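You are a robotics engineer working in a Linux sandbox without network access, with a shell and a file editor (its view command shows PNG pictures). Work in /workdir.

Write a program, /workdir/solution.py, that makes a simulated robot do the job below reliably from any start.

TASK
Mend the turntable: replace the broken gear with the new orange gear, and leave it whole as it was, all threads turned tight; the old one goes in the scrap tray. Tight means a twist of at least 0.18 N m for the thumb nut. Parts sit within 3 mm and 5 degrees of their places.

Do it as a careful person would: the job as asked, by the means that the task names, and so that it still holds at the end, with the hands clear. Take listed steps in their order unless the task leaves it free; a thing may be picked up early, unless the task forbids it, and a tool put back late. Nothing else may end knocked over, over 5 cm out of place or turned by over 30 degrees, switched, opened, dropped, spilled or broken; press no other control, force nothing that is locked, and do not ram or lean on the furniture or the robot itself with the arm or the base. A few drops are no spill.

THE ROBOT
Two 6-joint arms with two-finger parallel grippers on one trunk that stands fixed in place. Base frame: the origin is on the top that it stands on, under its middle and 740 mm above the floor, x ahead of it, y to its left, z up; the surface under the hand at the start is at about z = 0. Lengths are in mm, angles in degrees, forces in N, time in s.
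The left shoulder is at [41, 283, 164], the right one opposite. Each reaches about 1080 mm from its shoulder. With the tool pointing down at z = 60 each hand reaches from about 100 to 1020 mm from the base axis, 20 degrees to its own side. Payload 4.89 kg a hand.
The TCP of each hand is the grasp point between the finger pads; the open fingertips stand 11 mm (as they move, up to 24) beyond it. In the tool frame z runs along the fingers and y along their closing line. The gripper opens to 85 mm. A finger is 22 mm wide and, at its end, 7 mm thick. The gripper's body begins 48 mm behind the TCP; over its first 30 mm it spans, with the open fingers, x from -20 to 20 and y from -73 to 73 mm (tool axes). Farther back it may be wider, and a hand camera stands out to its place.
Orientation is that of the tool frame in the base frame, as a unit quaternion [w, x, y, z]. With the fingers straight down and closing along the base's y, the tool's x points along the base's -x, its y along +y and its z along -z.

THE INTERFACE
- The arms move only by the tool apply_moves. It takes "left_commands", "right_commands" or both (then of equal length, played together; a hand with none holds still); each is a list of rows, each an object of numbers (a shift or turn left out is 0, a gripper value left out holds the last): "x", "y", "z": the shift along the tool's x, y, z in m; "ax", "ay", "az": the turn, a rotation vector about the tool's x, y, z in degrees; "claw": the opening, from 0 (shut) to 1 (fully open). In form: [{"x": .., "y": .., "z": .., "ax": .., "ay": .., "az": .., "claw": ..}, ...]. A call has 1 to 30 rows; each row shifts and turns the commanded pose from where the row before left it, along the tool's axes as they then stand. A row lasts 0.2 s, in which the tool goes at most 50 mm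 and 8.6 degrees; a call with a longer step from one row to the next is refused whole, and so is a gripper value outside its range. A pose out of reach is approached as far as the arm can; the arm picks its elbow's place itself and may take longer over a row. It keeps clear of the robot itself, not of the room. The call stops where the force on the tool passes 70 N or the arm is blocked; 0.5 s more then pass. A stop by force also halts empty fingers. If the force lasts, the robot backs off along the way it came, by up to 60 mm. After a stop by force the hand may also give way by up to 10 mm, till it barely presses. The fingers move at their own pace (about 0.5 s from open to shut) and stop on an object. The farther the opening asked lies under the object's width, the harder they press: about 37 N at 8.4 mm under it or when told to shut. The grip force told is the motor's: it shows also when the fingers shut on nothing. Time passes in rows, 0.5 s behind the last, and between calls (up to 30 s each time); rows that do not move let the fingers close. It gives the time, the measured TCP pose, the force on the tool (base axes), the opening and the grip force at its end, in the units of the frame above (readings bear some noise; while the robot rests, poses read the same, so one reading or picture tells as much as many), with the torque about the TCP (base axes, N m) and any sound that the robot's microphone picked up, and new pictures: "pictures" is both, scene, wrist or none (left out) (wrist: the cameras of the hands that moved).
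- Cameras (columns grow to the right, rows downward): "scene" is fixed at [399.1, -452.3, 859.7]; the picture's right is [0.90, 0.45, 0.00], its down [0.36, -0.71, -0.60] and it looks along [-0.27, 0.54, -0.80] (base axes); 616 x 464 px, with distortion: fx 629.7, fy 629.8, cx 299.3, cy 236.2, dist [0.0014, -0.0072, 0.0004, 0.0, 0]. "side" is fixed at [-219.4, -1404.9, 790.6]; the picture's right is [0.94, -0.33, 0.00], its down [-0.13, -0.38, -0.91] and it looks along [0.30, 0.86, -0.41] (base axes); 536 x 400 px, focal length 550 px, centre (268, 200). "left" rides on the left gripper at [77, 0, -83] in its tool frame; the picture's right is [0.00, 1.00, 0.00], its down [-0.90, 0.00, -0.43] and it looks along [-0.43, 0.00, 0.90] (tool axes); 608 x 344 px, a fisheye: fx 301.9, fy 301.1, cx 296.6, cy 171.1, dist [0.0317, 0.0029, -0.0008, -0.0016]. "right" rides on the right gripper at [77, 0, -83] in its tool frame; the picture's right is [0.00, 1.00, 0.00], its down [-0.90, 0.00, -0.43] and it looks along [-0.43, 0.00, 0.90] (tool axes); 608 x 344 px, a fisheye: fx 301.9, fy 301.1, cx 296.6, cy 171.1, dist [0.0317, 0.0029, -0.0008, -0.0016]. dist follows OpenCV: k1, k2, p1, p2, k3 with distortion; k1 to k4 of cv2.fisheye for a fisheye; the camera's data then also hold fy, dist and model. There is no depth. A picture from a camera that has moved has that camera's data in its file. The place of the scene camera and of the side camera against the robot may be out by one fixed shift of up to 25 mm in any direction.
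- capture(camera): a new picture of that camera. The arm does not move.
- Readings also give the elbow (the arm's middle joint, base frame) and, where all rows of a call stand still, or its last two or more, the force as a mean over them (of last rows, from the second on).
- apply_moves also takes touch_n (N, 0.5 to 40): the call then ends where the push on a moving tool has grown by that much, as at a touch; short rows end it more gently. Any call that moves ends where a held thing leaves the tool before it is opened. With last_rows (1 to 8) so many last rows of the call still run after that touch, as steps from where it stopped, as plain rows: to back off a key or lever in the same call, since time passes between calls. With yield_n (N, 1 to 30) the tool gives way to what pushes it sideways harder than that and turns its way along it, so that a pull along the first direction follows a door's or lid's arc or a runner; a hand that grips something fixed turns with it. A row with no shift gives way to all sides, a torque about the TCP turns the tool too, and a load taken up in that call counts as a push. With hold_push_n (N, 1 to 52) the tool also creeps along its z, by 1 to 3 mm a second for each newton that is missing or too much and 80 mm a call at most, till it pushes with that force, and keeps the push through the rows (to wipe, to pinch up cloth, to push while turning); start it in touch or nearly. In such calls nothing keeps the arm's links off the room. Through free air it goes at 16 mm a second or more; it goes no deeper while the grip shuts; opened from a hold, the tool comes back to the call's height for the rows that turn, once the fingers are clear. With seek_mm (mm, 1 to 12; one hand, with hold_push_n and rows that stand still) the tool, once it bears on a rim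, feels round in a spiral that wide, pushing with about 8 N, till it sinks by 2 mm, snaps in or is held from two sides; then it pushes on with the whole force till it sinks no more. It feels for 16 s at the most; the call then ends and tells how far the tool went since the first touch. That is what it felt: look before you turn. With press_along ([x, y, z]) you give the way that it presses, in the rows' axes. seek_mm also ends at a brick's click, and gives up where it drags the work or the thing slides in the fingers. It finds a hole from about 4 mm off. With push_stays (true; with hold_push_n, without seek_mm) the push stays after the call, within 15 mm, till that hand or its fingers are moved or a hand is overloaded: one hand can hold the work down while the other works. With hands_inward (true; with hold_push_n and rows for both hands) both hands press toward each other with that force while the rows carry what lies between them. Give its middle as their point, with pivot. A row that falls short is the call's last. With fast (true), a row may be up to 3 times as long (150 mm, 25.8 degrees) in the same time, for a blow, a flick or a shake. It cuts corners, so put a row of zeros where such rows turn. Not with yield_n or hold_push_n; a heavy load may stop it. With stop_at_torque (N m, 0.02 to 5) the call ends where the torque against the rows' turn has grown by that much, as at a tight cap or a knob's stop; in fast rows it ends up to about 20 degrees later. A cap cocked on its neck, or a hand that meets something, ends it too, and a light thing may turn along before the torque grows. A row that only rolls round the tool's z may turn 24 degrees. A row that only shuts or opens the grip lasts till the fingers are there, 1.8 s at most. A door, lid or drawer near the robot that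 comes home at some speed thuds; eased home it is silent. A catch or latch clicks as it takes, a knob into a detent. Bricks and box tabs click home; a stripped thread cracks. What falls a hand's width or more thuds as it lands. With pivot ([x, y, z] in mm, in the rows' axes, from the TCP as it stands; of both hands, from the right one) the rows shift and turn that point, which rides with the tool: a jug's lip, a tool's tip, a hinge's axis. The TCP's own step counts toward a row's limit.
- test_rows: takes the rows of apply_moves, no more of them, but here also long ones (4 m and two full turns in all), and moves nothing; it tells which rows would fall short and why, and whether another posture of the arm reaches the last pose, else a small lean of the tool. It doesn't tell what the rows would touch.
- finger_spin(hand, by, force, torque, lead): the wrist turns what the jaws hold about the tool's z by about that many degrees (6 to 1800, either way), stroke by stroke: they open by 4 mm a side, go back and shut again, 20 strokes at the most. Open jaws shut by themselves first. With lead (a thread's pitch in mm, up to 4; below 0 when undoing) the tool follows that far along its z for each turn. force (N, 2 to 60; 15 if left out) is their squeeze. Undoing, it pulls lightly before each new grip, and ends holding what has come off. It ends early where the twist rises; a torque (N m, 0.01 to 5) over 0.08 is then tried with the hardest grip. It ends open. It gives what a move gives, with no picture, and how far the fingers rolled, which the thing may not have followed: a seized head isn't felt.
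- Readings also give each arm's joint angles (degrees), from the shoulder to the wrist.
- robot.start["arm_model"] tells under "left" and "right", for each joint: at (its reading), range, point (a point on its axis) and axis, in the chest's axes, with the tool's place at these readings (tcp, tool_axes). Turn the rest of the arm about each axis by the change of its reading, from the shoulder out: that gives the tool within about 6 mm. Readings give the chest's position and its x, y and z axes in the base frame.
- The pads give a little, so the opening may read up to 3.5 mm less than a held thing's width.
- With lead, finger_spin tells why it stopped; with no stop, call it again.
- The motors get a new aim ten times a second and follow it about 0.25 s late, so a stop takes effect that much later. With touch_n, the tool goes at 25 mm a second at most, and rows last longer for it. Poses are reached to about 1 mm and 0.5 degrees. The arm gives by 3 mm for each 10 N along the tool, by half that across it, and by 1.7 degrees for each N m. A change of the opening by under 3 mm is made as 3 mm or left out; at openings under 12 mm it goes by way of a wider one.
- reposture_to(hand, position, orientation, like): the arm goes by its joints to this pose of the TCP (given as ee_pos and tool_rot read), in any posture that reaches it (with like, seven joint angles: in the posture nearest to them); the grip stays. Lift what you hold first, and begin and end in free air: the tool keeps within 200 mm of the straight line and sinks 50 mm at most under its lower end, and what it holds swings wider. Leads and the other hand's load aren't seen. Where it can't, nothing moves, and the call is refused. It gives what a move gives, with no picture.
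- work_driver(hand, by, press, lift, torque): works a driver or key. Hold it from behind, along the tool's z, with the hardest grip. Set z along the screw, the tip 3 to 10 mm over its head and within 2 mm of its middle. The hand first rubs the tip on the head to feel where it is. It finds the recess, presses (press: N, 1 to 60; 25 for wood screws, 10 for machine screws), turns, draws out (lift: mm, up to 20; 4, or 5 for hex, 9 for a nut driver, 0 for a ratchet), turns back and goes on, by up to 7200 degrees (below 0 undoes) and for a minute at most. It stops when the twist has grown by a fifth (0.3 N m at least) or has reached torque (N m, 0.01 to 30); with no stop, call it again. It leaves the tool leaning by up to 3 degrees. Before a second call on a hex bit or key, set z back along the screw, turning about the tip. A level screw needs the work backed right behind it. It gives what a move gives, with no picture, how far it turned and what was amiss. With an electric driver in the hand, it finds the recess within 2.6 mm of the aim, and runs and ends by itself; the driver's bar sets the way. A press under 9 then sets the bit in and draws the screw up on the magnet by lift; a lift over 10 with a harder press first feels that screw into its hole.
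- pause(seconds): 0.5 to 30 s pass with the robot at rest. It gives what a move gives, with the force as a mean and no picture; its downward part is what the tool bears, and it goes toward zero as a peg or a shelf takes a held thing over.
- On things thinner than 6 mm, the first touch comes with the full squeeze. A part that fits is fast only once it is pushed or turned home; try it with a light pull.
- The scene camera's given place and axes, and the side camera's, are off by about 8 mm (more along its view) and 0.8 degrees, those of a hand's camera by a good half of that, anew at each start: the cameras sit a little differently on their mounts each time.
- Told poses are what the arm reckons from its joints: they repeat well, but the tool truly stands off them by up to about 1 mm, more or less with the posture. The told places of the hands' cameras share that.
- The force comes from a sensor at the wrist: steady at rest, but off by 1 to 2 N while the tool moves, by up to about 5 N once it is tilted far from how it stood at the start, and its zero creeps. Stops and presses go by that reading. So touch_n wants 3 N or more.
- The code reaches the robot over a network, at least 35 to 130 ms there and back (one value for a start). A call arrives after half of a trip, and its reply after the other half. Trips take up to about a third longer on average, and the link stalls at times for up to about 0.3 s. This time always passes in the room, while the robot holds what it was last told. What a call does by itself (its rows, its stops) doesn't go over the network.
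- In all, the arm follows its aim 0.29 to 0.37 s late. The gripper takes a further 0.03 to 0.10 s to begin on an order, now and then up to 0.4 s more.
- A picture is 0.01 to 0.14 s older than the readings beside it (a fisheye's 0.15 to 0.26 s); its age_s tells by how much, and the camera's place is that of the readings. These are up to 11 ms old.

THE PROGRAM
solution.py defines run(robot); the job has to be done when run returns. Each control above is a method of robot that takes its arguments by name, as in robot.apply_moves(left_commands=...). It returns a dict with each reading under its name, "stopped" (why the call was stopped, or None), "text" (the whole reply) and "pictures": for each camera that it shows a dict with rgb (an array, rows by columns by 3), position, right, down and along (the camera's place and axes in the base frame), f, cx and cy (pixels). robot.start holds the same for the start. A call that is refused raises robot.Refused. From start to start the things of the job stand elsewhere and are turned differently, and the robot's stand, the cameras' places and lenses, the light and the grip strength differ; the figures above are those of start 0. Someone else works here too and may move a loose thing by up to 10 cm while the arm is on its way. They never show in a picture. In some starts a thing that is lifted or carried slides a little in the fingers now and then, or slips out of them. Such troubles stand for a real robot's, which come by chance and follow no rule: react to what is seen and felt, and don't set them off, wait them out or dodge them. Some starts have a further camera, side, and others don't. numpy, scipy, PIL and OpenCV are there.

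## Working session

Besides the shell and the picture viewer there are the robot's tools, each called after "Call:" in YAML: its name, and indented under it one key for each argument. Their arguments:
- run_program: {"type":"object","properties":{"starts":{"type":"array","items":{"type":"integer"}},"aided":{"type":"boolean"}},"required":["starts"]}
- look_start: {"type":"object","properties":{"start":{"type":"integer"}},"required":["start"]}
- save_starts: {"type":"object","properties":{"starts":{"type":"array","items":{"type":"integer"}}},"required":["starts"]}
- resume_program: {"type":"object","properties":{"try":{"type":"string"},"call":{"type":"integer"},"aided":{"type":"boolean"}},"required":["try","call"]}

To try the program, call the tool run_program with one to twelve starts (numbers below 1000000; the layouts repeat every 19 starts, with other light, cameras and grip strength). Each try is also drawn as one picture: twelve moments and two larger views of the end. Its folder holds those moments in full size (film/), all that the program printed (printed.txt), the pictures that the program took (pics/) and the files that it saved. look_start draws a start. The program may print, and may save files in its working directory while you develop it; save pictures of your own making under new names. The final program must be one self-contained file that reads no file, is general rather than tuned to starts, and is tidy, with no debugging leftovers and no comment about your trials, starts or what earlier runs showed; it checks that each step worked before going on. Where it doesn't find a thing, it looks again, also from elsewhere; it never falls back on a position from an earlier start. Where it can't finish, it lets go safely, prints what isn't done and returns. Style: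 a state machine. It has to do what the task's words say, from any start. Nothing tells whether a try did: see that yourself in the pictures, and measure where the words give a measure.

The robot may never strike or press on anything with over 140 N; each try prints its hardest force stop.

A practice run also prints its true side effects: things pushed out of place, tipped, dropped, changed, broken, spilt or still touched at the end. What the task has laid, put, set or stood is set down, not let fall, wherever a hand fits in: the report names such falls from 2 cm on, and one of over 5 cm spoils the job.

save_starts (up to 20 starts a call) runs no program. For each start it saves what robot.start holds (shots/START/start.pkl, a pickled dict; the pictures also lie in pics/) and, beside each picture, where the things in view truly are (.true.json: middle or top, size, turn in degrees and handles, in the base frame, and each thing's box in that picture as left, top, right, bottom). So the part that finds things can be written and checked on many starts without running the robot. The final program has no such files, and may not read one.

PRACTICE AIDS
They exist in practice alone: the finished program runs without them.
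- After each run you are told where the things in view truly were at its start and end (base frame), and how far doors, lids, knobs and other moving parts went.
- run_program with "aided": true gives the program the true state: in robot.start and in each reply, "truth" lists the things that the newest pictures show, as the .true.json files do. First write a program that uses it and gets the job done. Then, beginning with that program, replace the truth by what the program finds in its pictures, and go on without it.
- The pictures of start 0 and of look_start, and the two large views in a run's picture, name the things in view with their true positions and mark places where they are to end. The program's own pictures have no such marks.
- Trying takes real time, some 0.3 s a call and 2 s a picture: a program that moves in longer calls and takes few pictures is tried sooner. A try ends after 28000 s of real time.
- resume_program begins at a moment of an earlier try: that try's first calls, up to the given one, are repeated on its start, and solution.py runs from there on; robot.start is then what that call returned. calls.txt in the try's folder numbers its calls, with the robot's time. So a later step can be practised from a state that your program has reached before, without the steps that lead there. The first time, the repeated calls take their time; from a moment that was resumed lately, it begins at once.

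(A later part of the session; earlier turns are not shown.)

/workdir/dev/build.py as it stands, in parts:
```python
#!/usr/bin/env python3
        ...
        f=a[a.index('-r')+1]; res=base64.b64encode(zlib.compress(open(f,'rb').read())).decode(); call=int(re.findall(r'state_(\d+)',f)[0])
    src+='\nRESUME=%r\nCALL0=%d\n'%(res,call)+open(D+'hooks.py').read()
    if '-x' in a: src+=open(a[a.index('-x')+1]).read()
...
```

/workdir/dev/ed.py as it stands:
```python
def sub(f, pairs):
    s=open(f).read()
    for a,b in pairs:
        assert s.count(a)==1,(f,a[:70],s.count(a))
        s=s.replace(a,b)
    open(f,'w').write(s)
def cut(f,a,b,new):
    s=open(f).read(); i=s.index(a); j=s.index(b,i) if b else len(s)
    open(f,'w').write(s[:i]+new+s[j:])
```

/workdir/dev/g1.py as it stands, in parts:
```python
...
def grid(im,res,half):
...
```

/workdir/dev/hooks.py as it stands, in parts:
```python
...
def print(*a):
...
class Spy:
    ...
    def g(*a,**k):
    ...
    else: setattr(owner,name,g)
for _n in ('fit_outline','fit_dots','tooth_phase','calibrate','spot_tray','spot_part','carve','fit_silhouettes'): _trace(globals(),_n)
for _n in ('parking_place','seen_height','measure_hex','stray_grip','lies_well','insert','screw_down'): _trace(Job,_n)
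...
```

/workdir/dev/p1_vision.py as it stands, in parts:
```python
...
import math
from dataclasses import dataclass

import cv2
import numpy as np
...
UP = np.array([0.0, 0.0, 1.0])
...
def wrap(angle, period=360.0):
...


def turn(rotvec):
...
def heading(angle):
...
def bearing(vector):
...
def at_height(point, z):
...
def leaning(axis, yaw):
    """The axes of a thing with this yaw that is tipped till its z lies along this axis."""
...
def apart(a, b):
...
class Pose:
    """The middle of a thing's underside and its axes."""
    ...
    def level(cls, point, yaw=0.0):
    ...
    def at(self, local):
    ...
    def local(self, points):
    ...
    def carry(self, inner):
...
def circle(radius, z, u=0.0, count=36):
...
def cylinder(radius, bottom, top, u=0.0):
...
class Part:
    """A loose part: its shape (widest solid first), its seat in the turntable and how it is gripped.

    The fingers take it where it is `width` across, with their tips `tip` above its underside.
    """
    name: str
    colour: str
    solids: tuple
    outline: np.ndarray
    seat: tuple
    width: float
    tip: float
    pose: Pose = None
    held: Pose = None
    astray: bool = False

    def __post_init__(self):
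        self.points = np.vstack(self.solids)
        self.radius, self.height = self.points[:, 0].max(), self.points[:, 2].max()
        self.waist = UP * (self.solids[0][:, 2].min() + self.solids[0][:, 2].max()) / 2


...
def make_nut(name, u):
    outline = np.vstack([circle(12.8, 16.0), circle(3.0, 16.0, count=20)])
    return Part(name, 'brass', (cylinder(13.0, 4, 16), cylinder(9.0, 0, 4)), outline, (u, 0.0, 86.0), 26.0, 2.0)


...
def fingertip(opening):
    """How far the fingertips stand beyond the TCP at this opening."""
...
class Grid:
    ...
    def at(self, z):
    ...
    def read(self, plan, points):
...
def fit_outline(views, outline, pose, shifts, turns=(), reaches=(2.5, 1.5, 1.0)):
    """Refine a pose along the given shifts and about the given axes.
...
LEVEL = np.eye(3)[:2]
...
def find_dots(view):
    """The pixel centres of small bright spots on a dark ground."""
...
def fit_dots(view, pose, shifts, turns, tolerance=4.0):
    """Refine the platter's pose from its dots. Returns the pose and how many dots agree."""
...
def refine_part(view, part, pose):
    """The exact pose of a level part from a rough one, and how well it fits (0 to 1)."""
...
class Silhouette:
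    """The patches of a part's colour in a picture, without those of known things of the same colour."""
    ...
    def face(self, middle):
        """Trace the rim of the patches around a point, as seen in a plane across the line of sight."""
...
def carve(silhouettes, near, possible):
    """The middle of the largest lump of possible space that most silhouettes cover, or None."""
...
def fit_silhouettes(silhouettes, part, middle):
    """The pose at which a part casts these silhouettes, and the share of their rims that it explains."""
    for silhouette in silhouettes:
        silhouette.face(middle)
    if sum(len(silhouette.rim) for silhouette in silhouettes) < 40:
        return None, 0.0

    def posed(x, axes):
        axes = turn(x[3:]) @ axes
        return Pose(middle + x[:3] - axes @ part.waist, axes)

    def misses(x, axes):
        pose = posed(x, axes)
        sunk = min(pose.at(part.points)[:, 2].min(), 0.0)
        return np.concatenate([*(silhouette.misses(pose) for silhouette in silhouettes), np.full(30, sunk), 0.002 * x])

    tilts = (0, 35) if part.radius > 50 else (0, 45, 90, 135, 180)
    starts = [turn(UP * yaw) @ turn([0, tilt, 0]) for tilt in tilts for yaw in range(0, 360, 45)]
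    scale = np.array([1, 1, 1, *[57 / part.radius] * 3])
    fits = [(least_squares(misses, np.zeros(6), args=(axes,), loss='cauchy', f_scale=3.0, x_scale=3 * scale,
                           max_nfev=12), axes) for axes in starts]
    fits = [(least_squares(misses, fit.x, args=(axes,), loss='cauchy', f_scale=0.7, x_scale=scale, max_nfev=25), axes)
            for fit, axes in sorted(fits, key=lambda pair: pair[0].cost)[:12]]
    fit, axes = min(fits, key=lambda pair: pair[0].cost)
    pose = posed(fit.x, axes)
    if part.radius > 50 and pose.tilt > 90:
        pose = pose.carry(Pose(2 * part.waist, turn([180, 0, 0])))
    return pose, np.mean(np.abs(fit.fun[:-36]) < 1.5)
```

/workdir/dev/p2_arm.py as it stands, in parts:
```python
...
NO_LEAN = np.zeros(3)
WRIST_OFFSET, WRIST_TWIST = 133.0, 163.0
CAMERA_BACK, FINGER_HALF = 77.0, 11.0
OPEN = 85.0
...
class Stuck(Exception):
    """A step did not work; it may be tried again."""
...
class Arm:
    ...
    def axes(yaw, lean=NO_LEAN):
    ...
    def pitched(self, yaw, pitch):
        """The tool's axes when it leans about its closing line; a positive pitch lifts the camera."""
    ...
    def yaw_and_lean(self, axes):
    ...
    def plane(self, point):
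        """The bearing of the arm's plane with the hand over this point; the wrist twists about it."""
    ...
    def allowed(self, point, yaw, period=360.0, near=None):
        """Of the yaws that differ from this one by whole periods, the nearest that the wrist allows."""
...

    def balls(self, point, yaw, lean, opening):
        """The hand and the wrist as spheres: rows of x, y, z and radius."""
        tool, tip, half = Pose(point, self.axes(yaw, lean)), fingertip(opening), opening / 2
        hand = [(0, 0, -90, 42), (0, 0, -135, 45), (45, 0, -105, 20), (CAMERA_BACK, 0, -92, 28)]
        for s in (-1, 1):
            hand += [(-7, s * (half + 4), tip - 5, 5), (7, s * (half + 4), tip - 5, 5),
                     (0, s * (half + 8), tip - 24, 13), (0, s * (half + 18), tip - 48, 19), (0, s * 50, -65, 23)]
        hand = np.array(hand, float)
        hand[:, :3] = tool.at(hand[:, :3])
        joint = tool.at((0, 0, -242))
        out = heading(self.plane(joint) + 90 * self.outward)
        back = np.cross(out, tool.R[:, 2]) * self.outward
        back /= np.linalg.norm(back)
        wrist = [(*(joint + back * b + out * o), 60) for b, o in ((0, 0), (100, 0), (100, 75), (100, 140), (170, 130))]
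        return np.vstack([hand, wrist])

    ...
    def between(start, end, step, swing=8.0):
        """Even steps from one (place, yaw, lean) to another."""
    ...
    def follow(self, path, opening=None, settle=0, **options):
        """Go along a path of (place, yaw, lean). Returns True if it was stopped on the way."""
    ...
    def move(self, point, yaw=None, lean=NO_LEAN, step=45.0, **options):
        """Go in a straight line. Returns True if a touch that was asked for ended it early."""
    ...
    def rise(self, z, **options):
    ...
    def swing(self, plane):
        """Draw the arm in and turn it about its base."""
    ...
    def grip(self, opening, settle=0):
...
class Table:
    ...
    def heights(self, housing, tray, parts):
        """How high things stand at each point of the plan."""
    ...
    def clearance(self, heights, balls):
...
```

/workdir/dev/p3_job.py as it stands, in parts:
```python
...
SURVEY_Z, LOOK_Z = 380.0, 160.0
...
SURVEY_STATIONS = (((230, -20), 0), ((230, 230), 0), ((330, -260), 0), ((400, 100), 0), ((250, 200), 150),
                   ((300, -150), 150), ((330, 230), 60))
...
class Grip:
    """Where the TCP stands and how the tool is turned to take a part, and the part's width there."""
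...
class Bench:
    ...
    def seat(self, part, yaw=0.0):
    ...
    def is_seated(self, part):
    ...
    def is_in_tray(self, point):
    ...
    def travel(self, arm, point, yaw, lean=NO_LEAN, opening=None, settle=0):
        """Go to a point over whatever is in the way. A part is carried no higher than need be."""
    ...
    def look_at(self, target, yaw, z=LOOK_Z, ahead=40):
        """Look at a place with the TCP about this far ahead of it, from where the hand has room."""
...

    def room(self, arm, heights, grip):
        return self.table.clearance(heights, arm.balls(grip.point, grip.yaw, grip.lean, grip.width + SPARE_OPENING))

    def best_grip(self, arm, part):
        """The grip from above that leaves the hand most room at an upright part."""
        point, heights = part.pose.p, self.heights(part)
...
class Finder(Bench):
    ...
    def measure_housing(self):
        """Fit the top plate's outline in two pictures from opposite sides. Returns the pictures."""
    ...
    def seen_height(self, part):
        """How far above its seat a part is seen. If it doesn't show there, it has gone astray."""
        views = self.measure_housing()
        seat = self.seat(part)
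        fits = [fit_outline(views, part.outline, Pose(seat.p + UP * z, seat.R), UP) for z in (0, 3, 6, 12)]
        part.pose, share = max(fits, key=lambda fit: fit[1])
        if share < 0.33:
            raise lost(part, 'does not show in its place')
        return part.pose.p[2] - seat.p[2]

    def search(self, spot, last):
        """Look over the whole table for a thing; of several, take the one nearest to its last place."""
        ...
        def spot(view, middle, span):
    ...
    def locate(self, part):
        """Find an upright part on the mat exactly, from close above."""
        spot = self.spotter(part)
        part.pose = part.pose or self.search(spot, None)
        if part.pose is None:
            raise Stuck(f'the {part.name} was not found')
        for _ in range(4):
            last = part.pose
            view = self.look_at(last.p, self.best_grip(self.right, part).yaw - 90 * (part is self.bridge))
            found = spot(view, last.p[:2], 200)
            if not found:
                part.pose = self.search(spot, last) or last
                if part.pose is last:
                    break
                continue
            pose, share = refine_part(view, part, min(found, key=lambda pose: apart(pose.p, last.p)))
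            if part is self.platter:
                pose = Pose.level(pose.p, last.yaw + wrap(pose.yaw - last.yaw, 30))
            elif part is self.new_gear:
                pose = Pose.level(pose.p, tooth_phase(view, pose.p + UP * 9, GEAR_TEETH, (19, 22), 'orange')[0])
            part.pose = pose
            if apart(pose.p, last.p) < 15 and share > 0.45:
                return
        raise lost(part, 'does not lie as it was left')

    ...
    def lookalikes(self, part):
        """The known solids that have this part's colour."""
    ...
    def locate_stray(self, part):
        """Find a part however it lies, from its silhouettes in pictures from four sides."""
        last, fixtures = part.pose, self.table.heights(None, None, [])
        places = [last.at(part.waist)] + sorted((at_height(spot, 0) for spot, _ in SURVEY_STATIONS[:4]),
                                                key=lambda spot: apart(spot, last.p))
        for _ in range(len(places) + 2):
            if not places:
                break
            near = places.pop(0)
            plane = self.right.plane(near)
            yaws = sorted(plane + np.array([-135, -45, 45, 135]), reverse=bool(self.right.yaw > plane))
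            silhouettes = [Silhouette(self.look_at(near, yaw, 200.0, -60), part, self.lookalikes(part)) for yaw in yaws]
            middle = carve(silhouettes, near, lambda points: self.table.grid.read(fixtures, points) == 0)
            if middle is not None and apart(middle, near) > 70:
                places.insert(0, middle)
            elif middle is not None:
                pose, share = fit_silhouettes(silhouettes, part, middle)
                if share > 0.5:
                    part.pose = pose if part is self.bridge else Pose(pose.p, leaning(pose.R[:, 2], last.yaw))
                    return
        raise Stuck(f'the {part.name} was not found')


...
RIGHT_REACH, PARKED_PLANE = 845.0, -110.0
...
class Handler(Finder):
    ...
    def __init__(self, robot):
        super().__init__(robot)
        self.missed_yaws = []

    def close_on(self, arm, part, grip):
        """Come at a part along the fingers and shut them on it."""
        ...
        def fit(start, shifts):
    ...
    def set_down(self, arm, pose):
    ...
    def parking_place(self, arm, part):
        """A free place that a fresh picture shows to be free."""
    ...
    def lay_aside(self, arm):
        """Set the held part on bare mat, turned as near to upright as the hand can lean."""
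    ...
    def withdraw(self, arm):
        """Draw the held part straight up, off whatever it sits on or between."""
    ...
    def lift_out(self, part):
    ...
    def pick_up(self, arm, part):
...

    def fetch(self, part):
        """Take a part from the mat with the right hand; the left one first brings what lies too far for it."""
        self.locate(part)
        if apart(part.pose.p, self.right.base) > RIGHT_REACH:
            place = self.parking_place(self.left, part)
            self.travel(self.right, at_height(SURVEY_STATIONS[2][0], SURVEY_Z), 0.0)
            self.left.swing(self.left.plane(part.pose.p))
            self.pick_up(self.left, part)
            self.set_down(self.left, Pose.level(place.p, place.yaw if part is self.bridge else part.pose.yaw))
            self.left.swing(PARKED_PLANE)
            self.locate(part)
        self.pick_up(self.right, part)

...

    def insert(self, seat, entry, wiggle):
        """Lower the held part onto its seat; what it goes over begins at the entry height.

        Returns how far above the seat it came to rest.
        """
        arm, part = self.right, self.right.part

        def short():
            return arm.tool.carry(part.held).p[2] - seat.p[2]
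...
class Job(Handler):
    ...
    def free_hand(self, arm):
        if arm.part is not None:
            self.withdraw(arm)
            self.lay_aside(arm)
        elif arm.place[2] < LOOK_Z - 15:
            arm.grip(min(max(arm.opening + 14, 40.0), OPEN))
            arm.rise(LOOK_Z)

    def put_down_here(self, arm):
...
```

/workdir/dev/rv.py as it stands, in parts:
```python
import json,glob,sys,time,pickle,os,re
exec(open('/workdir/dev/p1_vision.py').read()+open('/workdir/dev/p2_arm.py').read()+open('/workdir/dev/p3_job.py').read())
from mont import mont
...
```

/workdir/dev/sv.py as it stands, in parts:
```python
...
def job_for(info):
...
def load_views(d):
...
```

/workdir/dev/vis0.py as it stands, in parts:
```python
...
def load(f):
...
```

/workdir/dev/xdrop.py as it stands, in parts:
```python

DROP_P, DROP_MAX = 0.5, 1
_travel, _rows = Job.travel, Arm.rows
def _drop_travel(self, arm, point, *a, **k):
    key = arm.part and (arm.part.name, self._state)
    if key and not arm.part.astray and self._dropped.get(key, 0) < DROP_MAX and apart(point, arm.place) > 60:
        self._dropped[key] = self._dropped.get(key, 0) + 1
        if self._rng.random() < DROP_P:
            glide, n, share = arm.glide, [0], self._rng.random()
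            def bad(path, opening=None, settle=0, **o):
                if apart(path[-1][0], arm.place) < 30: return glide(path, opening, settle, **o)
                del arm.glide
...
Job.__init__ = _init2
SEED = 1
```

```bash
cd /workdir/dev; cat > s4.py <<'EOF'
from sv import *
import time
NUT_UNDER=np.vstack([circle(12.8,4.0),circle(9.0,0.0,count=24),circle(3.0,0.0,count=20)])
S=pickle.load(open('set_011.pkl','rb'))
for d in S:
    j,part=job_for(d['info']); vs=load_views(d); t=d['truth']
    sil=[Silhouette(v,part,j.lookalikes(part)) for v in vs]
    fx=j.table.heights(None,None,[])
    mid=carve(sil,d['near'],lambda P:j.table.grid.read(fx,P)==0)
    if mid is None: print(d['run'],d['n0'],'no carve',t); continue
    t0=time.time(); pose,share=fit_silhouettes(sil,part,mid); t1=time.time()
    if pose is None: print(d['run'],d['n0'],'no fit',t); continue
    s='%s %3d %-7s true %s t%3d | mid %s sil %s t%3.0f %.2f |'%(d['run'][-2:],d['n0'],part.name[-7:],np.array(t['centre']).astype(int),t['tilt'],(mid-t['centre']).round().astype(int),(pose.at(UP*part.height/2)-t['centre']).round().astype(int),pose.tilt,share)
    flip=Pose(2*part.waist,turn([180,0,0]))
    up=pose if pose.tilt<90 else pose.carry(flip)
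    if 'nut' in part.name:
        for outline,starts in ((part.outline,[up,*(Pose.level(mid-UP*(16-dz)) for dz in (-4,0,4))]),(NUT_UNDER,[up.carry(flip),*(Pose(mid+UP*(4+dz),turn([180,0,0])) for dz in (-4,0,4))])):
            fits=[fit_outline(vs,outline,p,np.eye(3),LEVEL,(3.0,2.0,1.2,1.0)) for p in starts]
            p,sh=max(fits,key=lambda f:f[1])
            s+=' %s t%3.0f %.2f'%((p.at(UP*8)-t['centre']).round().astype(int),p.tilt,sh)
    elif part.name=='bridge':
        fits=[fit_outline(vs,part.outline,up.carry(Pose.level((0,0,0),y)),np.eye(3),np.eye(3),(3.0,2.0,1.2,1.0)) for y in (0,180)]
        p,sh=max(fits,key=lambda f:f[1]); s+=' %s t%3.0f %.2f/%.2f'%((p.at(UP*4.5)-t['centre']).round().astype(int),p.tilt,sh,min(f[1] for f in fits))
    else:
        s+=str([len(find_dots(v)) for v in vs])
    print(s)
EOF
python3 s4.py
```

```text
19 163 bridge  true [180  75  55] t  0 | mid [20  6 -4] sil [ 1  0 -1] t  3 0.90 | [1 0 0] t  0 0.70/0.48
20  95 ear nut true [282 -35  97] t 26 | mid [ 5 -2 -1] sil [0 0 1] t 35 0.91 | [0 0 0] t 27 0.95 [1 1 4] t153 0.53
20 122 ear nut true [394  56   8] t  0 | mid [1 0 7] sil [-1  0  6] t141 0.87 | [1 0 0] t  1 0.93 [1 0 4] t179 0.48
20 143 ear nut true [ 380 -175    8] t  0 | mid [0 0 7] sil [-1  0  6] t142 0.88 | [0 0 0] t  2 0.91 [0 0 4] t178 0.46
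20 165 ear nut true [ 392 -182   12] t 90 | mid [1 0 5] sil [1 0 1] t 86 0.85 | [1 0 0] t 87 0.42 [ 5 -2  1] t 94 0.35
20 188 ear nut true [ 395 -185    8] t  0 | mid [1 0 7] sil [ 0 -1  6] t143 0.86 | [1 0 0] t  1 0.91 [1 0 4] t179 0.48
20 664 ear nut true [ 389 -240    8] t  0 | mid [0 0 7] sil [ 0 -1  6] t140 0.89 | [0 0 0] t  1 0.93 [0 0 4] t179 0.50
20 776 ear nut true [384  56   8] t  0 | mid [ 3 -1  6] sil [0 0 7] t142 0.83 | [1 0 0] t  1 0.94 [1 0 4] t179 0.49
21  47 platter true [345 105  13] t  0 | mid [ 0 -7 12] sil [-1  0 -3] t  0 0.66 |[79, 69, 60, 72]
21 169 far nut true [262 220  58] t  0 | mid [-1 -1  5] sil [0 0 7] t133 0.72 | [-1 -1  1] t  1 0.73 [ 0 -2  1] t163 0.34
21 195 far nut true [  84 -115    8] t  0 | mid [-1 -1  8] sil [-1 -2  5] t 91 0.78 | [-1  0  1] t  2 0.63 [-1 -1  5] t179 0.35
21 235 far nut true [  90 -112   12] t 90 | mid [-1  0  8] sil [-1 -1  1] t 90 0.62 | [3 0 1] t 89 0.46 [-1 -1  2] t 90 0.42
21 259 far nut true [ 360 -340    8] t  0 | mid [-1  0  8] sil [-2  0  6] t 96 0.84 | [-1  0  1] t  2 0.77 [-1  0  5] t177 0.47
21 358 far nut true [  82 -112    8] t  0 | mid [-4  0  9] sil [-1 -2  5] t 89 0.74 | [0 0 1] t  1 0.69 [1 2 5] t 93 0.28
21 482 far nut true [  91 -116   12] t 90 | mid [-1 -2  7] sil [-1 -2  1] t 91 0.61 | [3 0 1] t 89 0.40 [-1  0  2] t 91 0.41
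22  41 platter true [325  77  39] t 24 | mid [-8 -2  8] sil [ 0  1 -1] t 24 0.79 |[34, 33, 43, 40]
22  64 platter true [444 -87  13] t  0 | mid [-1 -2 14] sil [ 0  0 -3] t  0 0.92 |[27, 58, 28, 32]
22 196 bridge  true [120 173   5] t180 | mid [ 0 -1 11] sil [ 0 -1  1] t  5 0.99 | [ 0 -1  0] t  0 0.82/0.62
22 263 bridge  true [ 85 201   5] t180 | mid [-1 -1 10] sil [-1 -1  0] t  0 0.98 | [-1 -1  0] t  0 0.83/0.62
22 492 platter true [421 -53  13] t  0 | mid [-5  5 25] sil [-1  0 -6] t  0 0.75 |[35, 31, 44, 39]
23  41 platter true [227 -35  13] t  0 | mid [-1 -3 12] sil [ 0  1 -1] t  0 0.76 |[33, 32, 42, 56]
23 237 bridge  true [ 465 -153    5] t  0 | mid [-1  9  9] sil [0 0 1] t  4 0.99 | [0 0 0] t  0 0.85/0.65
23 269 bridge  true [271 149  82] t  0 | mid [  0 -20  -5] sil [ 0  0 -1] t  1 0.78 | [0 0 0] t  0 0.64/0.51
23 289 bridge  true [ 480 -183    5] t  0 | mid [ 0 -1 10] sil [ 0 -1  1] t  5 1.00 | [0 0 0] t  0 0.83/0.65
23 466 platter true [210 -20  37] t 23 | mid [ 2  9 -1] sil [ 0 -1 -1] t 24 0.90 |[49, 35, 42, 36]
23 497 platter true [ 517 -136   13] t  0 | mid [-1 -2 13] sil [ 0  0 -1] t  0 0.93 |[25, 58, 33, 26]
24  95 ear nut true [322 -88  12] t 90 | mid [0 1 7] sil [0 1 1] t 90 0.70 | [4 1 1] t 91 0.38 [0 0 0] t 89 0.45
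24 116 ear nut true [124 251   8] t  0 | mid [0 0 7] sil [-1 -1  7] t140 0.85 | [1 0 0] t  0 0.85 [1 0 4] t179 0.42
24 137 ear nut true [115 246  12] t 90 | mid [0 0 7] sil [0 0 1] t 90 0.76 | [4 1 0] t 91 0.48 [ 0 -1  0] t 89 0.44
24 386 ear nut true [112 250  12] t 90 | mid [1 1 6] sil [1 1 1] t 88 0.77 | [1 1 1] t 89 0.48 [ 2  0 -1] t175 0.32
25 145 far nut true [240 124   8] t  0 | mid [ 0 -1  7] sil [2 0 7] t148 0.83 | [0 0 0] t  1 0.87 [0 0 4] t179 0.43
26  41 platter true [269 -89  13] t180 | mid [ 1  1 19] sil [ 0 -2 16] t  2 0.87 |[5, 8, 19, 35]
27  39 platter true [354 331  13] t180 | mid [ 0 -1 19] sil [ 1 -1 16] t  1 0.82 |[4, 18, 4, 7]
28  41 platter true [219  26 124] t  8 | mid [  3   3 -51] sil [ 0  0 -2] t  8 0.58 |[32, 68, 34, 44]
28  60 platter true [ 216 -147   13] t  0 | mid [ 1  1 14] sil [ 1  0 -2] t  0 0.76 |[65, 36, 47, 37]
28 121 ear nut true [263  -7  58] t  0 | mid [1 1 4] sil [2 1 6] t142 0.88 | [0 1 0] t  0 0.92 [0 1 4] t179 0.44
28 148 ear nut true [ 454 -245    8] t  0 | mid [0 0 7] sil [-1  1  7] t141 0.93 | [0 1 0] t  0 0.92 [0 1 4] t180 0.46
28 170 ear nut true [ 467 -251   12] t 90 | mid [0 0 6] sil [1 0 1] t 87 0.87 | [0 0 0] t 88 0.46 [ 1 -2  3] t167 0.35
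28 194 ear nut true [ 467 -255    8] t  0 | mid [0 0 7] sil [-1 -1  7] t134 0.90 | [0 0 0] t  1 0.88 [0 0 4] t179 0.47
28 239 ear nut true [348  56   8] t  0 | mid [0 0 7] sil [0 1 7] t141 0.91 | [1 0 0] t  1 0.92 [1 0 4] t179 0.46
28 270 ear nut true [ 461 -255   12] t 90 | mid [0 0 5] sil [1 0 1] t 87 0.90 | [ 1 -1  0] t 88 0.44 [ 1 -1 -1] t172 0.33
28 292 ear nut true [120 212   8] t  0 | mid [1 0 7] sil [0 1 7] t139 0.82 | [1 0 0] t  1 0.94 [1 0 4] t179 0.45
28 313 ear nut true [ 93 215   8] t  0 | mid [0 1 7] sil [-1  0  7] t137 0.87 | [0 1 0] t  1 0.95 [0 1 4] t179 0.46
28 599 ear nut true [ 496 -285   12] t 90 | mid [0 0 6] sil [1 0 1] t 86 0.85 | [1 0 1] t 88 0.47 [ 2 -1  1] t168 0.36
28 686 ear nut true [329 -12   8] t180 | mid [1 0 4] sil [0 0 5] t153 0.88 | [ 1  0 -4] t  2 0.56 [1 0 0] t179 0.73
29 168 bridge  true [232 106   8] t  2 | mid [ -1 -10   8] sil [0 0 1] t  3 0.94 | [0 0 1] t  2 0.85/0.62
29 197 bridge  true [253 107   8] t  2 | mid [ -3 -15  10] sil [ 0 -1  2] t  3 0.82 | [0 0 1] t  3 0.78/0.56
30  42 platter true [198 116  13] t  0 | mid [-1  0 13] sil [ 1  0 -1] t  0 0.59 |[31, 34, 36, 32]
30 103 ear nut true [363  38  58] t  0 | mid [ 5 -1  5] sil [3 1 6] t136 0.79 | [ 4  1 -5] t  3 0.36 [2 1 5] t155 0.31
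30 129 ear nut true [468  92   8] t  0 | mid [ 0 -1  7] sil [ 1 -1  7] t145 0.91 | [0 0 0] t  1 0.91 [0 0 4] t179 0.45
30 150 ear nut true [466  85   8] t  0 | mid [0 0 7] sil [1 1 5] t 35 0.92 | [0 0 0] t  0 0.92 [0 0 4] t180 0.46
30 173 ear nut true [458 104   8] t  0 | mid [2 0 6] sil [-1  1  7] t147 0.82 | [0 1 0] t  2 0.92 [0 1 4] t178 0.45
30 216 ear nut true [468  99  12] t 90 | mid [1 0 5] sil [1 0 1] t 87 0.81 | [0 0 0] t 87 0.55 [ 1  1 -3] t176 0.34
```

```bash
cd /workdir/dev; cat > /tmp/e1.py <<'EOF'
from ed import *
sub('p1_vision.py',[
('''    """A loose part: its shape (widest solid first), its seat in the turntable and how it is gripped.

    The fingers take it where it is `width` across, with their tips `tip` above its underside.
    """''','''    """A loose part: its shape (widest solid first), its edges, its seat in the turntable and how it is gripped.

    The fingers take it where it is `width` across, with their tips `tip` above its underside.
    """'''),
('''    tip: float
    pose: Pose = None''','''    tip: float
    underside: np.ndarray = None
    pose: Pose = None'''),
('''    return Part(name, 'brass', (cylinder(13.0, 4, 16), cylinder(9.0, 0, 4)), outline, (u, 0.0, 86.0), 26.0, 2.0)''',
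'''    underside = np.vstack([circle(12.8, 4.0), circle(9.0, 0.0, count=24), circle(3.0, 0.0, count=20)])
    return Part(name, 'brass', (cylinder(13.0, 4, 16), cylinder(9.0, 0, 4)), outline, (u, 0.0, 86.0), 26.0, 2.0,
                underside)'''),
('''    pose = posed(fit.x, axes)
    if part.radius > 50 and pose.tilt > 90:
        pose = pose.carry(Pose(2 * part.waist, turn([180, 0, 0])))
    return pose, np.mean(np.abs(fit.fun[:-36]) < 1.5)
''','''    return posed(fit.x, axes), np.mean(np.abs(fit.fun[:-36]) < 1.5)


def fit_face(views, part, pose, middle):
    """Tell a part's top from its underside by the face that shows, and refine its pose by that face.

    A nut's flanks mirror the mat, so its silhouettes may be those of its face alone, around the middle.
    """
    over, anyhow = Pose(2 * part.waist, turn([180, 0, 0])), (np.eye(3), np.eye(3))
    up = pose if pose.tilt < 90 else pose.carry(over)
    if part.name == 'platter':
        found, count = max((fit_dots(view, up.carry(Pose.level(np.zeros(3), yaw)), *anyhow, 6.0)
                            for view in views for yaw in (0, 10, 20)), key=lambda fit: fit[1])
        return found if count >= 9 else up.carry(over)
    starts = [(part.outline, up), (part.outline, up.carry(Pose.level(np.zeros(3), 180)))]
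    if part.underside is not None:
        levels = [Pose.level(middle - UP * part.height + shift) for shift in 4 * np.vstack([np.eye(3), -np.eye(3)])]
        starts += [(part.outline, level) for level in levels]
        starts += [(part.underside, start.carry(over)) for start in (up, *levels)]
    found, share = max((fit_outline(views, outline, start, *anyhow, (3.0, 2.0, 1.2, 1.0)) for outline, start in starts),
                       key=lambda fit: fit[1])
    if share > 0.5 and abs(found.tilt - 90) > 40:
        return found
    if part.name == 'bridge':
        return up
    return up.carry(over) if 'gear' in part.name and up.tilt < 40 else pose
''')])
sub('p2_arm.py',[
('''    def balls(self, point, yaw, lean, opening):
        """The hand and the wrist as spheres: rows of x, y, z and radius."""
        tool, tip''','''    def wrist(self, tool):
        """Points along the wrist: its last joint, its first, and on to the forearm."""
        joint = tool.at((0, 0, -242))
        out = heading(self.plane(joint) + 90 * self.outward)
        back = np.cross(out, tool.R[:, 2]) * self.outward
        back /= np.linalg.norm(back)
        return np.array([joint + back * b + out * o for b, o in ((0, 0), (100, 0), (100, 75), (100, 140), (170, 130))])

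    def reaches(self, point, yaw, lean):
        wrist = self.wrist(Pose(point, self.axes(yaw, lean)))
        return np.linalg.norm(wrist[1] - self.base - UP * SHOULDER_Z) < 800 and apart(wrist[0], self.base) > 240

    def balls(self, point, yaw, lean, opening):
        """The hand and the wrist as spheres: rows of x, y, z and radius."""
        tool, tip'''),
('''        joint = tool.at((0, 0, -242))
        out = heading(self.plane(joint) + 90 * self.outward)
        back = np.cross(out, tool.R[:, 2]) * self.outward
        back /= np.linalg.norm(back)
        wrist = [(*(joint + back * b + out * o), 60) for b, o in ((0, 0), (100, 0), (100, 75), (100, 140), (170, 130))]
        return np.vstack([hand, wrist])''','''        return np.vstack([hand, [(*centre, 60) for centre in self.wrist(tool)]])'''),
('WRIST_OFFSET, WRIST_TWIST = 133.0, 163.0','SHOULDER_Z, WRIST_OFFSET, WRIST_TWIST = 164.0, 133.0, 163.0')])
sub('p3_job.py',[
('''    def room(self, arm, heights, grip):
        return''','''    def room(self, arm, heights, grip):
        """How far the open hand stays from other things at this grip; far below zero if it is out of reach."""
        if not arm.reaches(grip.point, grip.yaw, grip.lean):
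            return -100.0
        return'''),
('''Pose(seat.p + UP * z, seat.R), UP) for z in (0, 3, 6, 12)]''','''Pose(seat.p + UP * z, seat.R), np.eye(3)) for z in (0, 3, 6, 12)]'''),
('''        if share < 0.33:
''','''        if share < 0.33 or not self.is_seated(part):
'''),
('''                pose, share = fit_silhouettes(silhouettes, part, middle)
                if share > 0.5:
''','''                pose, share = fit_silhouettes(silhouettes, part, middle)
                if share > 0.45:
                    pose = fit_face([silhouette.view for silhouette in silhouettes], part, pose, middle)
'''),
])
cut('p3_job.py','        for _ in range(4):\n            last = part.pose\n','            if part is self.platter:\n                pose = Pose.level(pose.p, last.yaw','''        for attempt in range(4):
            last = part.pose
            yaw = self.best_grip(self.right, part).yaw - 90 * (part is self.bridge)
            view = self.look_at(last.p, yaw + 180 * (attempt == 2), LOOK_Z + 30 * (attempt % 2))
            found = spot(view, last.p[:2], 200)
            fits = [refine_part(view, part, pose) for pose in found or [last]]
            pose, share = min(fits, key=lambda fit: (fit[1] < 0.45, apart(fit[0].p, last.p)))
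            if not found and share < 0.45:
                part.pose = self.search(spot, last)
                if part.pose is None:
                    part.pose = last
                    break
                continue
''')
EOF
python3 /tmp/e1.py 2>&1 || (cp /tmp/e1.py . && python3 e1.py); grep -n "def locate" -A32 p3_job.py | head -40
```

```text
Traceback (most recent call last):
  File "/tmp/e1.py", line 1, in <module>
    from ed import *
ModuleNotFoundError: No module named 'ed'
197:    def locate(self, part):
198-        """Find an upright part on the mat exactly, from close above."""
199-        spot = self.spotter(part)
200-        part.pose = part.pose or self.search(spot, None)
201-        if part.pose is None:
202-            raise Stuck(f'the {part.name} was not found')
203-        for attempt in range(4):
204-            last = part.pose
205-            yaw = self.best_grip(self.right, part).yaw - 90 * (part is self.bridge)
206-            view = self.look_at(last.p, yaw + 180 * (attempt == 2), LOOK_Z + 30 * (attempt % 2))
207-            found = spot(view, last.p[:2], 200)
208-            fits = [refine_part(view, part, pose) for pose in found or [last]]
209-            pose, share = min(fits, key=lambda fit: (fit[1] < 0.45, apart(fit[0].p, last.p)))
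210-            if not found and share < 0.45:
211-                part.pose = self.search(spot, last)
212-                if part.pose is None:
213-                    part.pose = last
214-                    break
215-                continue
216-            if part is self.platter:
217-                pose = Pose.level(pose.p, last.yaw + wrap(pose.yaw - last.yaw, 30))
218-            elif part is self.new_gear:
219-                pose = Pose.level(pose.p, tooth_phase(view, pose.p + UP * 9, GEAR_TEETH, (19, 22), 'orange')[0])
220-            part.pose = pose
221-            if apart(pose.p, last.p) < 15 and share > 0.45:
222-                return
223-        raise lost(part, 'does not lie as it was left')
224-
225:    def locate_tray(self):
226-        """Find the tray exactly. Returns the picture."""
227-        for _ in range(4):
228-            if self.tray is not None:
229-                offset = self.tray.p - self.right.base
230-                view = self.look_at(self.tray.p, bearing(offset) + 180 * (np.linalg.norm(offset) < 260), 220.0)
231-                for pose in spot_tray(view, self.tray.p[:2], 220):
232-                    start = sweep(view, TRAY_OUTLINE, pose, 6, np.arange(-4, 4.5, 2), 1.5)
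233-                    self.tray = fit_outline([view], TRAY_OUTLINE, start, LEVEL, UP)[0]
234-                    return view
235-            self.tray = self.search(spot_tray, self.tray) or self.tray
236-        raise Stuck('the scrap tray was not found')
```

```bash
cd /workdir/dev; python3 - <<'EOF'
from ed import *
cut('p3_job.py','            found = spot(view, last.p[:2], 200)\n','            if part is self.platter:\n                pose = Pose.level(pose.p, last.yaw','''            rough = spot(view, last.p[:2], 200)
            exact = [pose for pose, share in (refine_part(view, part, p) for p in (*rough, last)) if share > 0.45]
            pose = min(exact or rough, key=lambda pose: apart(pose.p, last.p), default=None) or self.search(spot, last)
            if pose is None:
                break
''')
sub('p3_job.py',[('            if apart(pose.p, last.p) < 15 and share > 0.45:','            if exact and apart(pose.p, last.p) < 15:')])
cut('p3_job.py','    def fetch(self, part):','    def insert(self','''    def hand_for(self, part):
        return self.right if apart(part.pose.p, self.right.base) < RIGHT_REACH else self.left

    def fetch(self, part):
        """Take a part from the mat with the right hand; the left one first brings what lies too far for it."""
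        self.locate(part)
        if self.hand_for(part) is self.left:
            place = self.parking_place(self.left, part)
            self.travel(self.right, at_height(SURVEY_STATIONS[2][0], SURVEY_Z), 0.0)
            self.left.swing(self.left.plane(part.pose.p))
            self.pick_up(self.left, part)
            self.set_down(self.left, Pose.level(place.p, place.yaw if part is self.bridge else part.pose.yaw))
            self.left.swing(PARKED_PLANE)
            self.locate(part)
        self.pick_up(self.right, part)

    def stray_grips(self, part):
        """Grips for a part however it lies: the fingertips' place, the tool's axes, the width and a cost.

        One that is nearly upright is taken from its top. Any other is taken across its waist,
        best with the hand leaning back, so that it can be turned up by leaning forward.
        """
        arm, pose = self.right, part.pose
        if pose.tilt < 50:
            ways = (product((0, 180), (0,), (0, -45, 45, -85, 85)) if part is self.bridge
                    else product(range(0, 360, 15), (0, -20, 20), (0,)))
            for spin, pitch, along in ways:
                axes = pose.R @ arm.pitched(spin, pitch)
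                tips = pose.at((along, 0, part.tip + 1 + FINGER_HALF * math.sin(math.radians(abs(pitch)))))
                yield tips, axes, part.width, abs(pitch) / 10 + abs(along) / 30 + 4 * abs(axes[2, 1])
            return
        waist, points = pose.at(part.waist), pose.at(part.points)
        spins = range(0, 360, 15) if pose.tilt > 165 else range(0, 360, 90 if abs(pose.tilt - 90) < 15 else 180)
        for spin, pitch in product(spins, (-25, 0, 25)):
            axes = arm.pitched(bearing(pose.R[:, 2]) + 180 + spin, pitch)
            depth = waist[2] - points[:, 2].min() - 1.5 - FINGER_HALF * abs(axes[2, 0])
            cost = (pitch + 25) / 15 + 4 * (spin != 0 and pose.tilt <= 165)
            yield waist + axes[:, 2] * min(depth, 6.0), axes, np.ptp(points @ axes[:, 1]), cost

    def stray_grip(self, part):
        """The best of these grips that the arm has room for, or None. Those that have just failed count for less."""
        arm, heights, options = self.right, self.heights(part), []
        for tips, axes, width, cost in self.stray_grips(part):
            if width > OPEN - 10:
                continue
            point = tips - axes[:, 2] * fingertip(width)
            yaw, lean = arm.yaw_and_lean(axes)
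            twist = wrap(yaw - arm.plane(point))
            grip = Grip(point, arm.plane(point) + twist, lean, width)
            above_mat = min(z - radius for *_, z, radius in arm.balls(point, yaw, lean, width)) > 0.5
            room = self.room(arm, heights, grip)
            if above_mat and room > -10 and abs(twist) < WRIST_TWIST - 0.6 * np.linalg.norm(lean):
                misses = sum(abs(wrap(yaw - old.yaw)) < 20 and apart(point, old.point) < 25 for old in self.missed)
                options.append((min(room, 6) - cost - 0.004 * abs(twist) - 6 * misses, grip))
        return max(options, key=lambda option: option[0], default=(0, None))[1]

    def lies_well(self, part):
        if part is self.old_gear and self.is_in_tray(part.pose.at(part.waist)):
            return True
        if part.pose.tilt > 10 or part.pose.p[2] > 2.5:
            return False
        part.pose, arm = Pose.level(at_height(part.pose.p, 0), part.pose.yaw), self.hand_for(part)
        return self.room(arm, self.heights(part), self.best_grip(arm, part)) > 6

    def drag_clear(self, part):
        """Press the shut fingertips on a part that lies against the housing and drag it away."""
        arm, points = self.right, part.pose.at(part.points)
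        middle = part.pose.at(part.waist)
        away = self.housing.R[:, 1] * np.sign(self.housing.local(middle)[1])
        top = at_height(middle + away * 8, points[:, 2].max() + fingertip(0))
        if part.pose.p[2] > 30 or part.radius > 50 and part is not self.bridge:
            raise Stuck(f'the {part.name} cannot be gripped')
        self.travel(arm, top + UP * 70, arm.allowed(top, bearing(away) + 180), opening=0)
        arm.rise(top[2] - 8, touch_n=4)
        arm.follow(arm.between(arm.aim, (arm.place + away * 50, arm.yaw, NO_LEAN), 5.0), hold_push_n=5)
        arm.rise(LOOK_Z)

    def move_to_mat(self, part):
        """Bring a stray part one step nearer to lying upright on bare mat."""
        arm = self.right
        if part in self.nuts and self.is_seated(part):
            self.measure_housing()
            self.lift_out(part)
        elif (grip := self.stray_grip(part)) is None:
            self.drag_clear(part)
            return
        else:
            self.missed.append(grip)
            self.close_on(arm, part, grip)
            arm.move(arm.place - arm.tool.R[:, 2] * 16, lean=arm.lean, touch_n=10)
            self.withdraw(arm)
            self.missed.clear()
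        self.lay_aside(arm)

    def recover(self, part):
        """Get back a part wherever and however it lies, and leave it upright on the mat."""
        for _ in range(6):
            self.locate_stray(part)
            if self.lies_well(part):
                part.astray = False
                return
            self.move_to_mat(part)
        raise Stuck(f'the {part.name} does not come to lie upright')

''')
sub('p3_job.py',[('        self.missed_yaws = []','        self.missed = []'),
('''            arm.grip(min(max(arm.opening + 14, 40.0), OPEN))
            arm.rise(LOOK_Z)''','''            arm.grip(min(max(arm.opening + 14, 40.0), OPEN))
            arm.move(arm.place - arm.tool.R[:, 2] * 20, lean=arm.lean, touch_n=10)
            arm.move(at_height(arm.place, LOOK_Z))''')])
sub('p1_vision.py',[('from dataclasses import dataclass\n','from dataclasses import dataclass\nfrom itertools import product\n')])
sub('hooks.py',[("'carve','fit_silhouettes')","'carve','fit_silhouettes','fit_face')")])
EOF
python3 --version; cat > s5.py <<'EOF'
from sv import *
import sys
S=pickle.load(open(sys.argv[1],'rb'))
for d in S:
    j,part=job_for(d['info']); vs=load_views(d); t=d['truth']
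    sil=[Silhouette(v,part,j.lookalikes(part)) for v in vs]
    fx=j.table.heights(None,None,[])
    mid=carve(sil,d['near'],lambda P:j.table.grid.read(fx,P)==0)
    if mid is None: print(d['run'],d['n0'],part.name,'no carve',t['centre'],t['tilt']); continue
    t0=time.time(); pose,share=fit_silhouettes(sil,part,mid)
    if pose is None: print(d['run'],d['n0'],part.name,'no fit',t['centre'],t['tilt']); continue
    pose=fit_face(vs,part,pose,mid); t1=time.time()
    e=pose.at(UP*part.height/2)-t['centre']; tt=min(t['tilt'],180-t['tilt']) if part.name=='bridge' else t['tilt']
    part.pose=pose if part is j.bridge else Pose(pose.p,leaning(pose.R[:,2],0)); well=j.lies_well(part); g=None if well else j.stray_grip(part)
    if np.linalg.norm(e)>2.5 or abs(pose.tilt-tt)>7 or share<0.55 or (not well and g is None) or len(sys.argv)>2:
        print(d['run'][-2:],d['n0'],part.name,np.array(t['centre']).astype(int),t['tilt'],'err',e.round(),'tilt %.0f share %.2f %.1fs'%(pose.tilt,share,t1-t0),well,g and (g.point.round(),round(g.yaw),g.lean.round(),round(j.room(j.right,j.heights(part),g))))
EOF
python3 s5.py set_011.pkl
```

```text
Python 3.13.15
22 196 bridge [120 173   5] 180 err [ 0. -1. -0.] tilt 0 share 0.99 0.8s False None
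26 41 platter [269 -89  13] 180 err [-0. -1. -2.] tilt 178 share 0.87 1.4s False None
27 39 platter [354 331  13] 180 err [ 1. -1. -2.] tilt 179 share 0.82 1.7s False None
```

```bash
cd /workdir/dev; python3 s5.py set_011.pkl all | grep -v True | grep -v "nut .* 90 " | cut -c1-200; cat > s6.py <<'EOF'
from sv import *
d=[d for d in pickle.load(open('set_011.pkl','rb')) if d['run'][-2:]=='22' and d['n0']==196][0]
j,part=job_for(d['info']); part.pose=Pose.level((120.2,172.2,0),86.5)
print([(p.name,p.pose and p.pose.p.round()) for p in j.parts],j.housing.p)
H=j.heights(part)
for tips,axes,w,c in j.stray_grips(part):
    pt=tips-axes[:,2]*fingertip(w); yaw,lean=j.right.yaw_and_lean(axes); B=j.right.balls(pt,yaw,lean,w+18)
    print(pt.round(),round(yaw),[round(j.table.clearance(H,B[i:i+1])) for i in range(len(B))])
cv2.imwrite('/workdir/pics/v.png',np.vstack([np.hstack([v.rgb[:,:,::-1] for v in load_views(d)[i:i+2]]) for i in (0,2)]))
EOF
python3 s6.py
```

```text
19 163 bridge [180  75  55] 0 err [ 1. -0. -0.] tilt 0 share 0.90 0.7s False (array([138.,  61.,  75.]), 18, array([-0., -0.,  0.]), 9)
20 95 near nut [282 -35  97] 26 err [-0.  0.  0.] tilt 27 share 0.91 2.4s False (array([290., -33., 114.]), 89, array([-4., 26.,  1.]), 8)
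21 169 far nut [262 220  58] 0 err [-1. -1.  1.] tilt 1 share 0.72 2.3s False (array([269., 219.,  80.]), 0, array([ 0., 20.,  0.]), 5)
22 41 platter [325  77  39] 24 err [-0.  0. -0.] tilt 24 share 0.79 1.5s False (array([333.,  77.,  57.]), 0, array([ 0., 24.,  0.]), 14)
22 196 bridge [120 173   5] 180 err [ 0. -1. -0.] tilt 0 share 0.99 0.7s False None
23 269 bridge [271 149  82] 0 err [-0. -0. -0.] tilt 0 share 0.78 0.7s False (array([271., 149., 102.]), 90, array([-0.,  0.,  0.]), 16)
23 466 platter [210 -20  37] 23 err [-0. -1.  0.] tilt 23 share 0.90 1.4s False (array([208., -28.,  56.]), 75, array([22., -5., -0.]), 33)
26 41 platter [269 -89  13] 180 err [-0. -1. -2.] tilt 178 share 0.87 1.4s False None
27 39 platter [354 331  13] 180 err [ 1. -1. -2.] tilt 179 share 0.82 1.7s False None
28 41 platter [219  26 124] 8 err [ 0. -0.  0.] tilt 9 share 0.58 1.3s False (array([219.,  23., 144.]), 90, array([ 9.,  0., -0.]), 37)
28 121 near nut [263  -7  58] 0 err [0. 1. 0.] tilt 1 share 0.88 2.5s False (array([271.,  -6.,  80.]), 0, array([ 0., 19.,  0.]), 6)
28 686 near nut [329 -12   8] 180 err [ 1.  0. -0.] tilt 179 share 0.88 2.4s False (array([334., -21.,  27.]), 114, array([23., 10.,  0.]), 11)
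29 168 bridge [232 106   8] 2 err [-0. -0.  1.] tilt 2 share 0.94 0.9s False (array([230.,  61.,  31.]), 89, array([-2., -2., -0.]), 13)
29 197 bridge [253 107   8] 2 err [-0. -0.  1.] tilt 3 share 0.82 0.8s False (array([252.,  62.,  31.]), 90, array([-2., -2., -0.]), 12)
30 103 near nut [363  38  58] 0 err [1. 1. 0.] tilt 1 share 0.79 2.7s False (array([364.,  38.,  77.]), -15, array([1., 0., 0.]), 5)
[('platter', array([444., -87.,   0.])), ('near nut', array([179., -27.,   0.])), ('far nut', array([324.,   8.,   0.])), ('bridge', array([120., 172.,   0.])), ('broken gear', array([219., 143.,  50.])), ('new gear', array([260., 354.,   0.]))] [219.351762   149.60582875   0.        ]
[120. 172.  25.] 86 [39, 53, 75, 45, 11, 12, 0, -15, 13, 73, 74, 70, 74, 83, 100, 83, 100, 100, 100]
[117. 127.  25.] 86 [41, 56, 45, 19, 14, 15, 3, -13, 15, 76, 68, 64, 53, 47, 100, 78, 98, 100, 100]
[123. 217.  25.] 86 [37, 52, 70, 56, 9, 10, -3, -16, 11, 71, 71, 67, 71, 80, 100, 97, 100, 100, 100]
[115.  87.  25.] 86 [26, 29, 24, 6, 17, 18, 5, -10, 16, 46, 36, 31, 18, 12, 93, 77, 97, 100, 100]
[125. 257.  25.] 86 [36, 51, 68, 54, 8, 7, -5, -15, 14, 69, 69, 65, 64, 58, 40, 100, 100, 99, 100]
[120. 172.  25.] -94 [39, 53, 69, 52, 74, 73, 70, 74, 83, 12, 11, 0, -15, 13, 100, 83, 100, 100, 100]
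[117. 127.  25.] -94 [41, 56, 70, 53, 68, 76, 64, 53, 47, 15, 14, 3, -13, 15, 100, 78, 98, 100, 100]
[123. 217.  25.] -94 [37, 52, 71, 36, 71, 71, 67, 71, 80, 10, 9, -3, -16, 11, 100, 97, 100, 100, 100]
[115.  87.  25.] -94 [26, 29, 75, 55, 36, 46, 31, 18, 12, 18, 17, 5, -10, 16, 93, 77, 97, 100, 100]
[125. 257.  25.] -94 [36, 51, 37, 3, 69, 69, 65, 64, 58, 7, 8, -5, -15, 14, 40, 100, 100, 99, 100][ WARN:0@0.840] global loadsave.cpp:1063 imwrite_ Unsupported depth image for selected encoder is fallbacked to CV_8U.
```

View /workdir/pics/v.png

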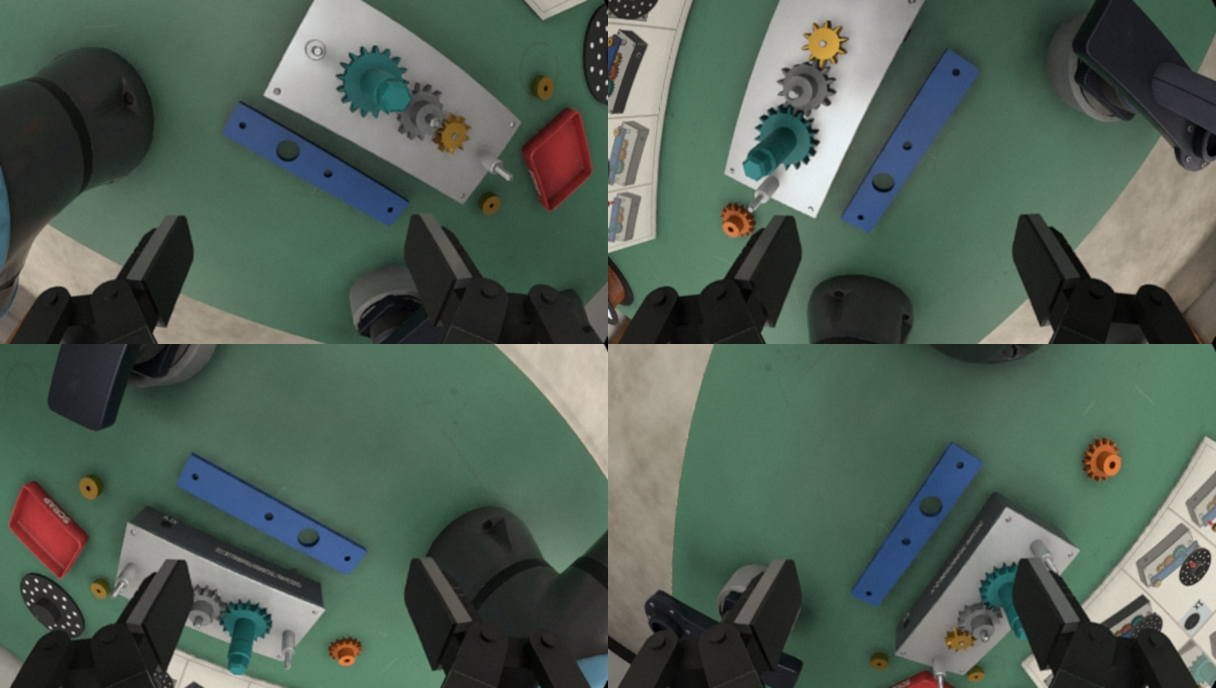

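```bash
cd /workdir/dev; python3 - <<'EOF'
from ed import *
sub('p3_job.py',[('room > -10 and','room > -6 and')])
sub('xdrop.py',[("DROP_P, DROP_MAX = 0.5, 1","DROP_P, DROP_MAX = {'platter':0.15,'near nut':0.25,'far nut':0.25,'bridge':0.4,'broken gear':0.8,'new gear':0.7}, 1"),("< DROP_P:","< DROP_P[arm.part.name]:"),("SEED = 1","SEED = 2"),("if key and not arm.part.astray","if key and arm.side=='right' and not arm.part.astray")])
EOF
python3 build.py -x xdrop.py
```

```text
built 1875
```

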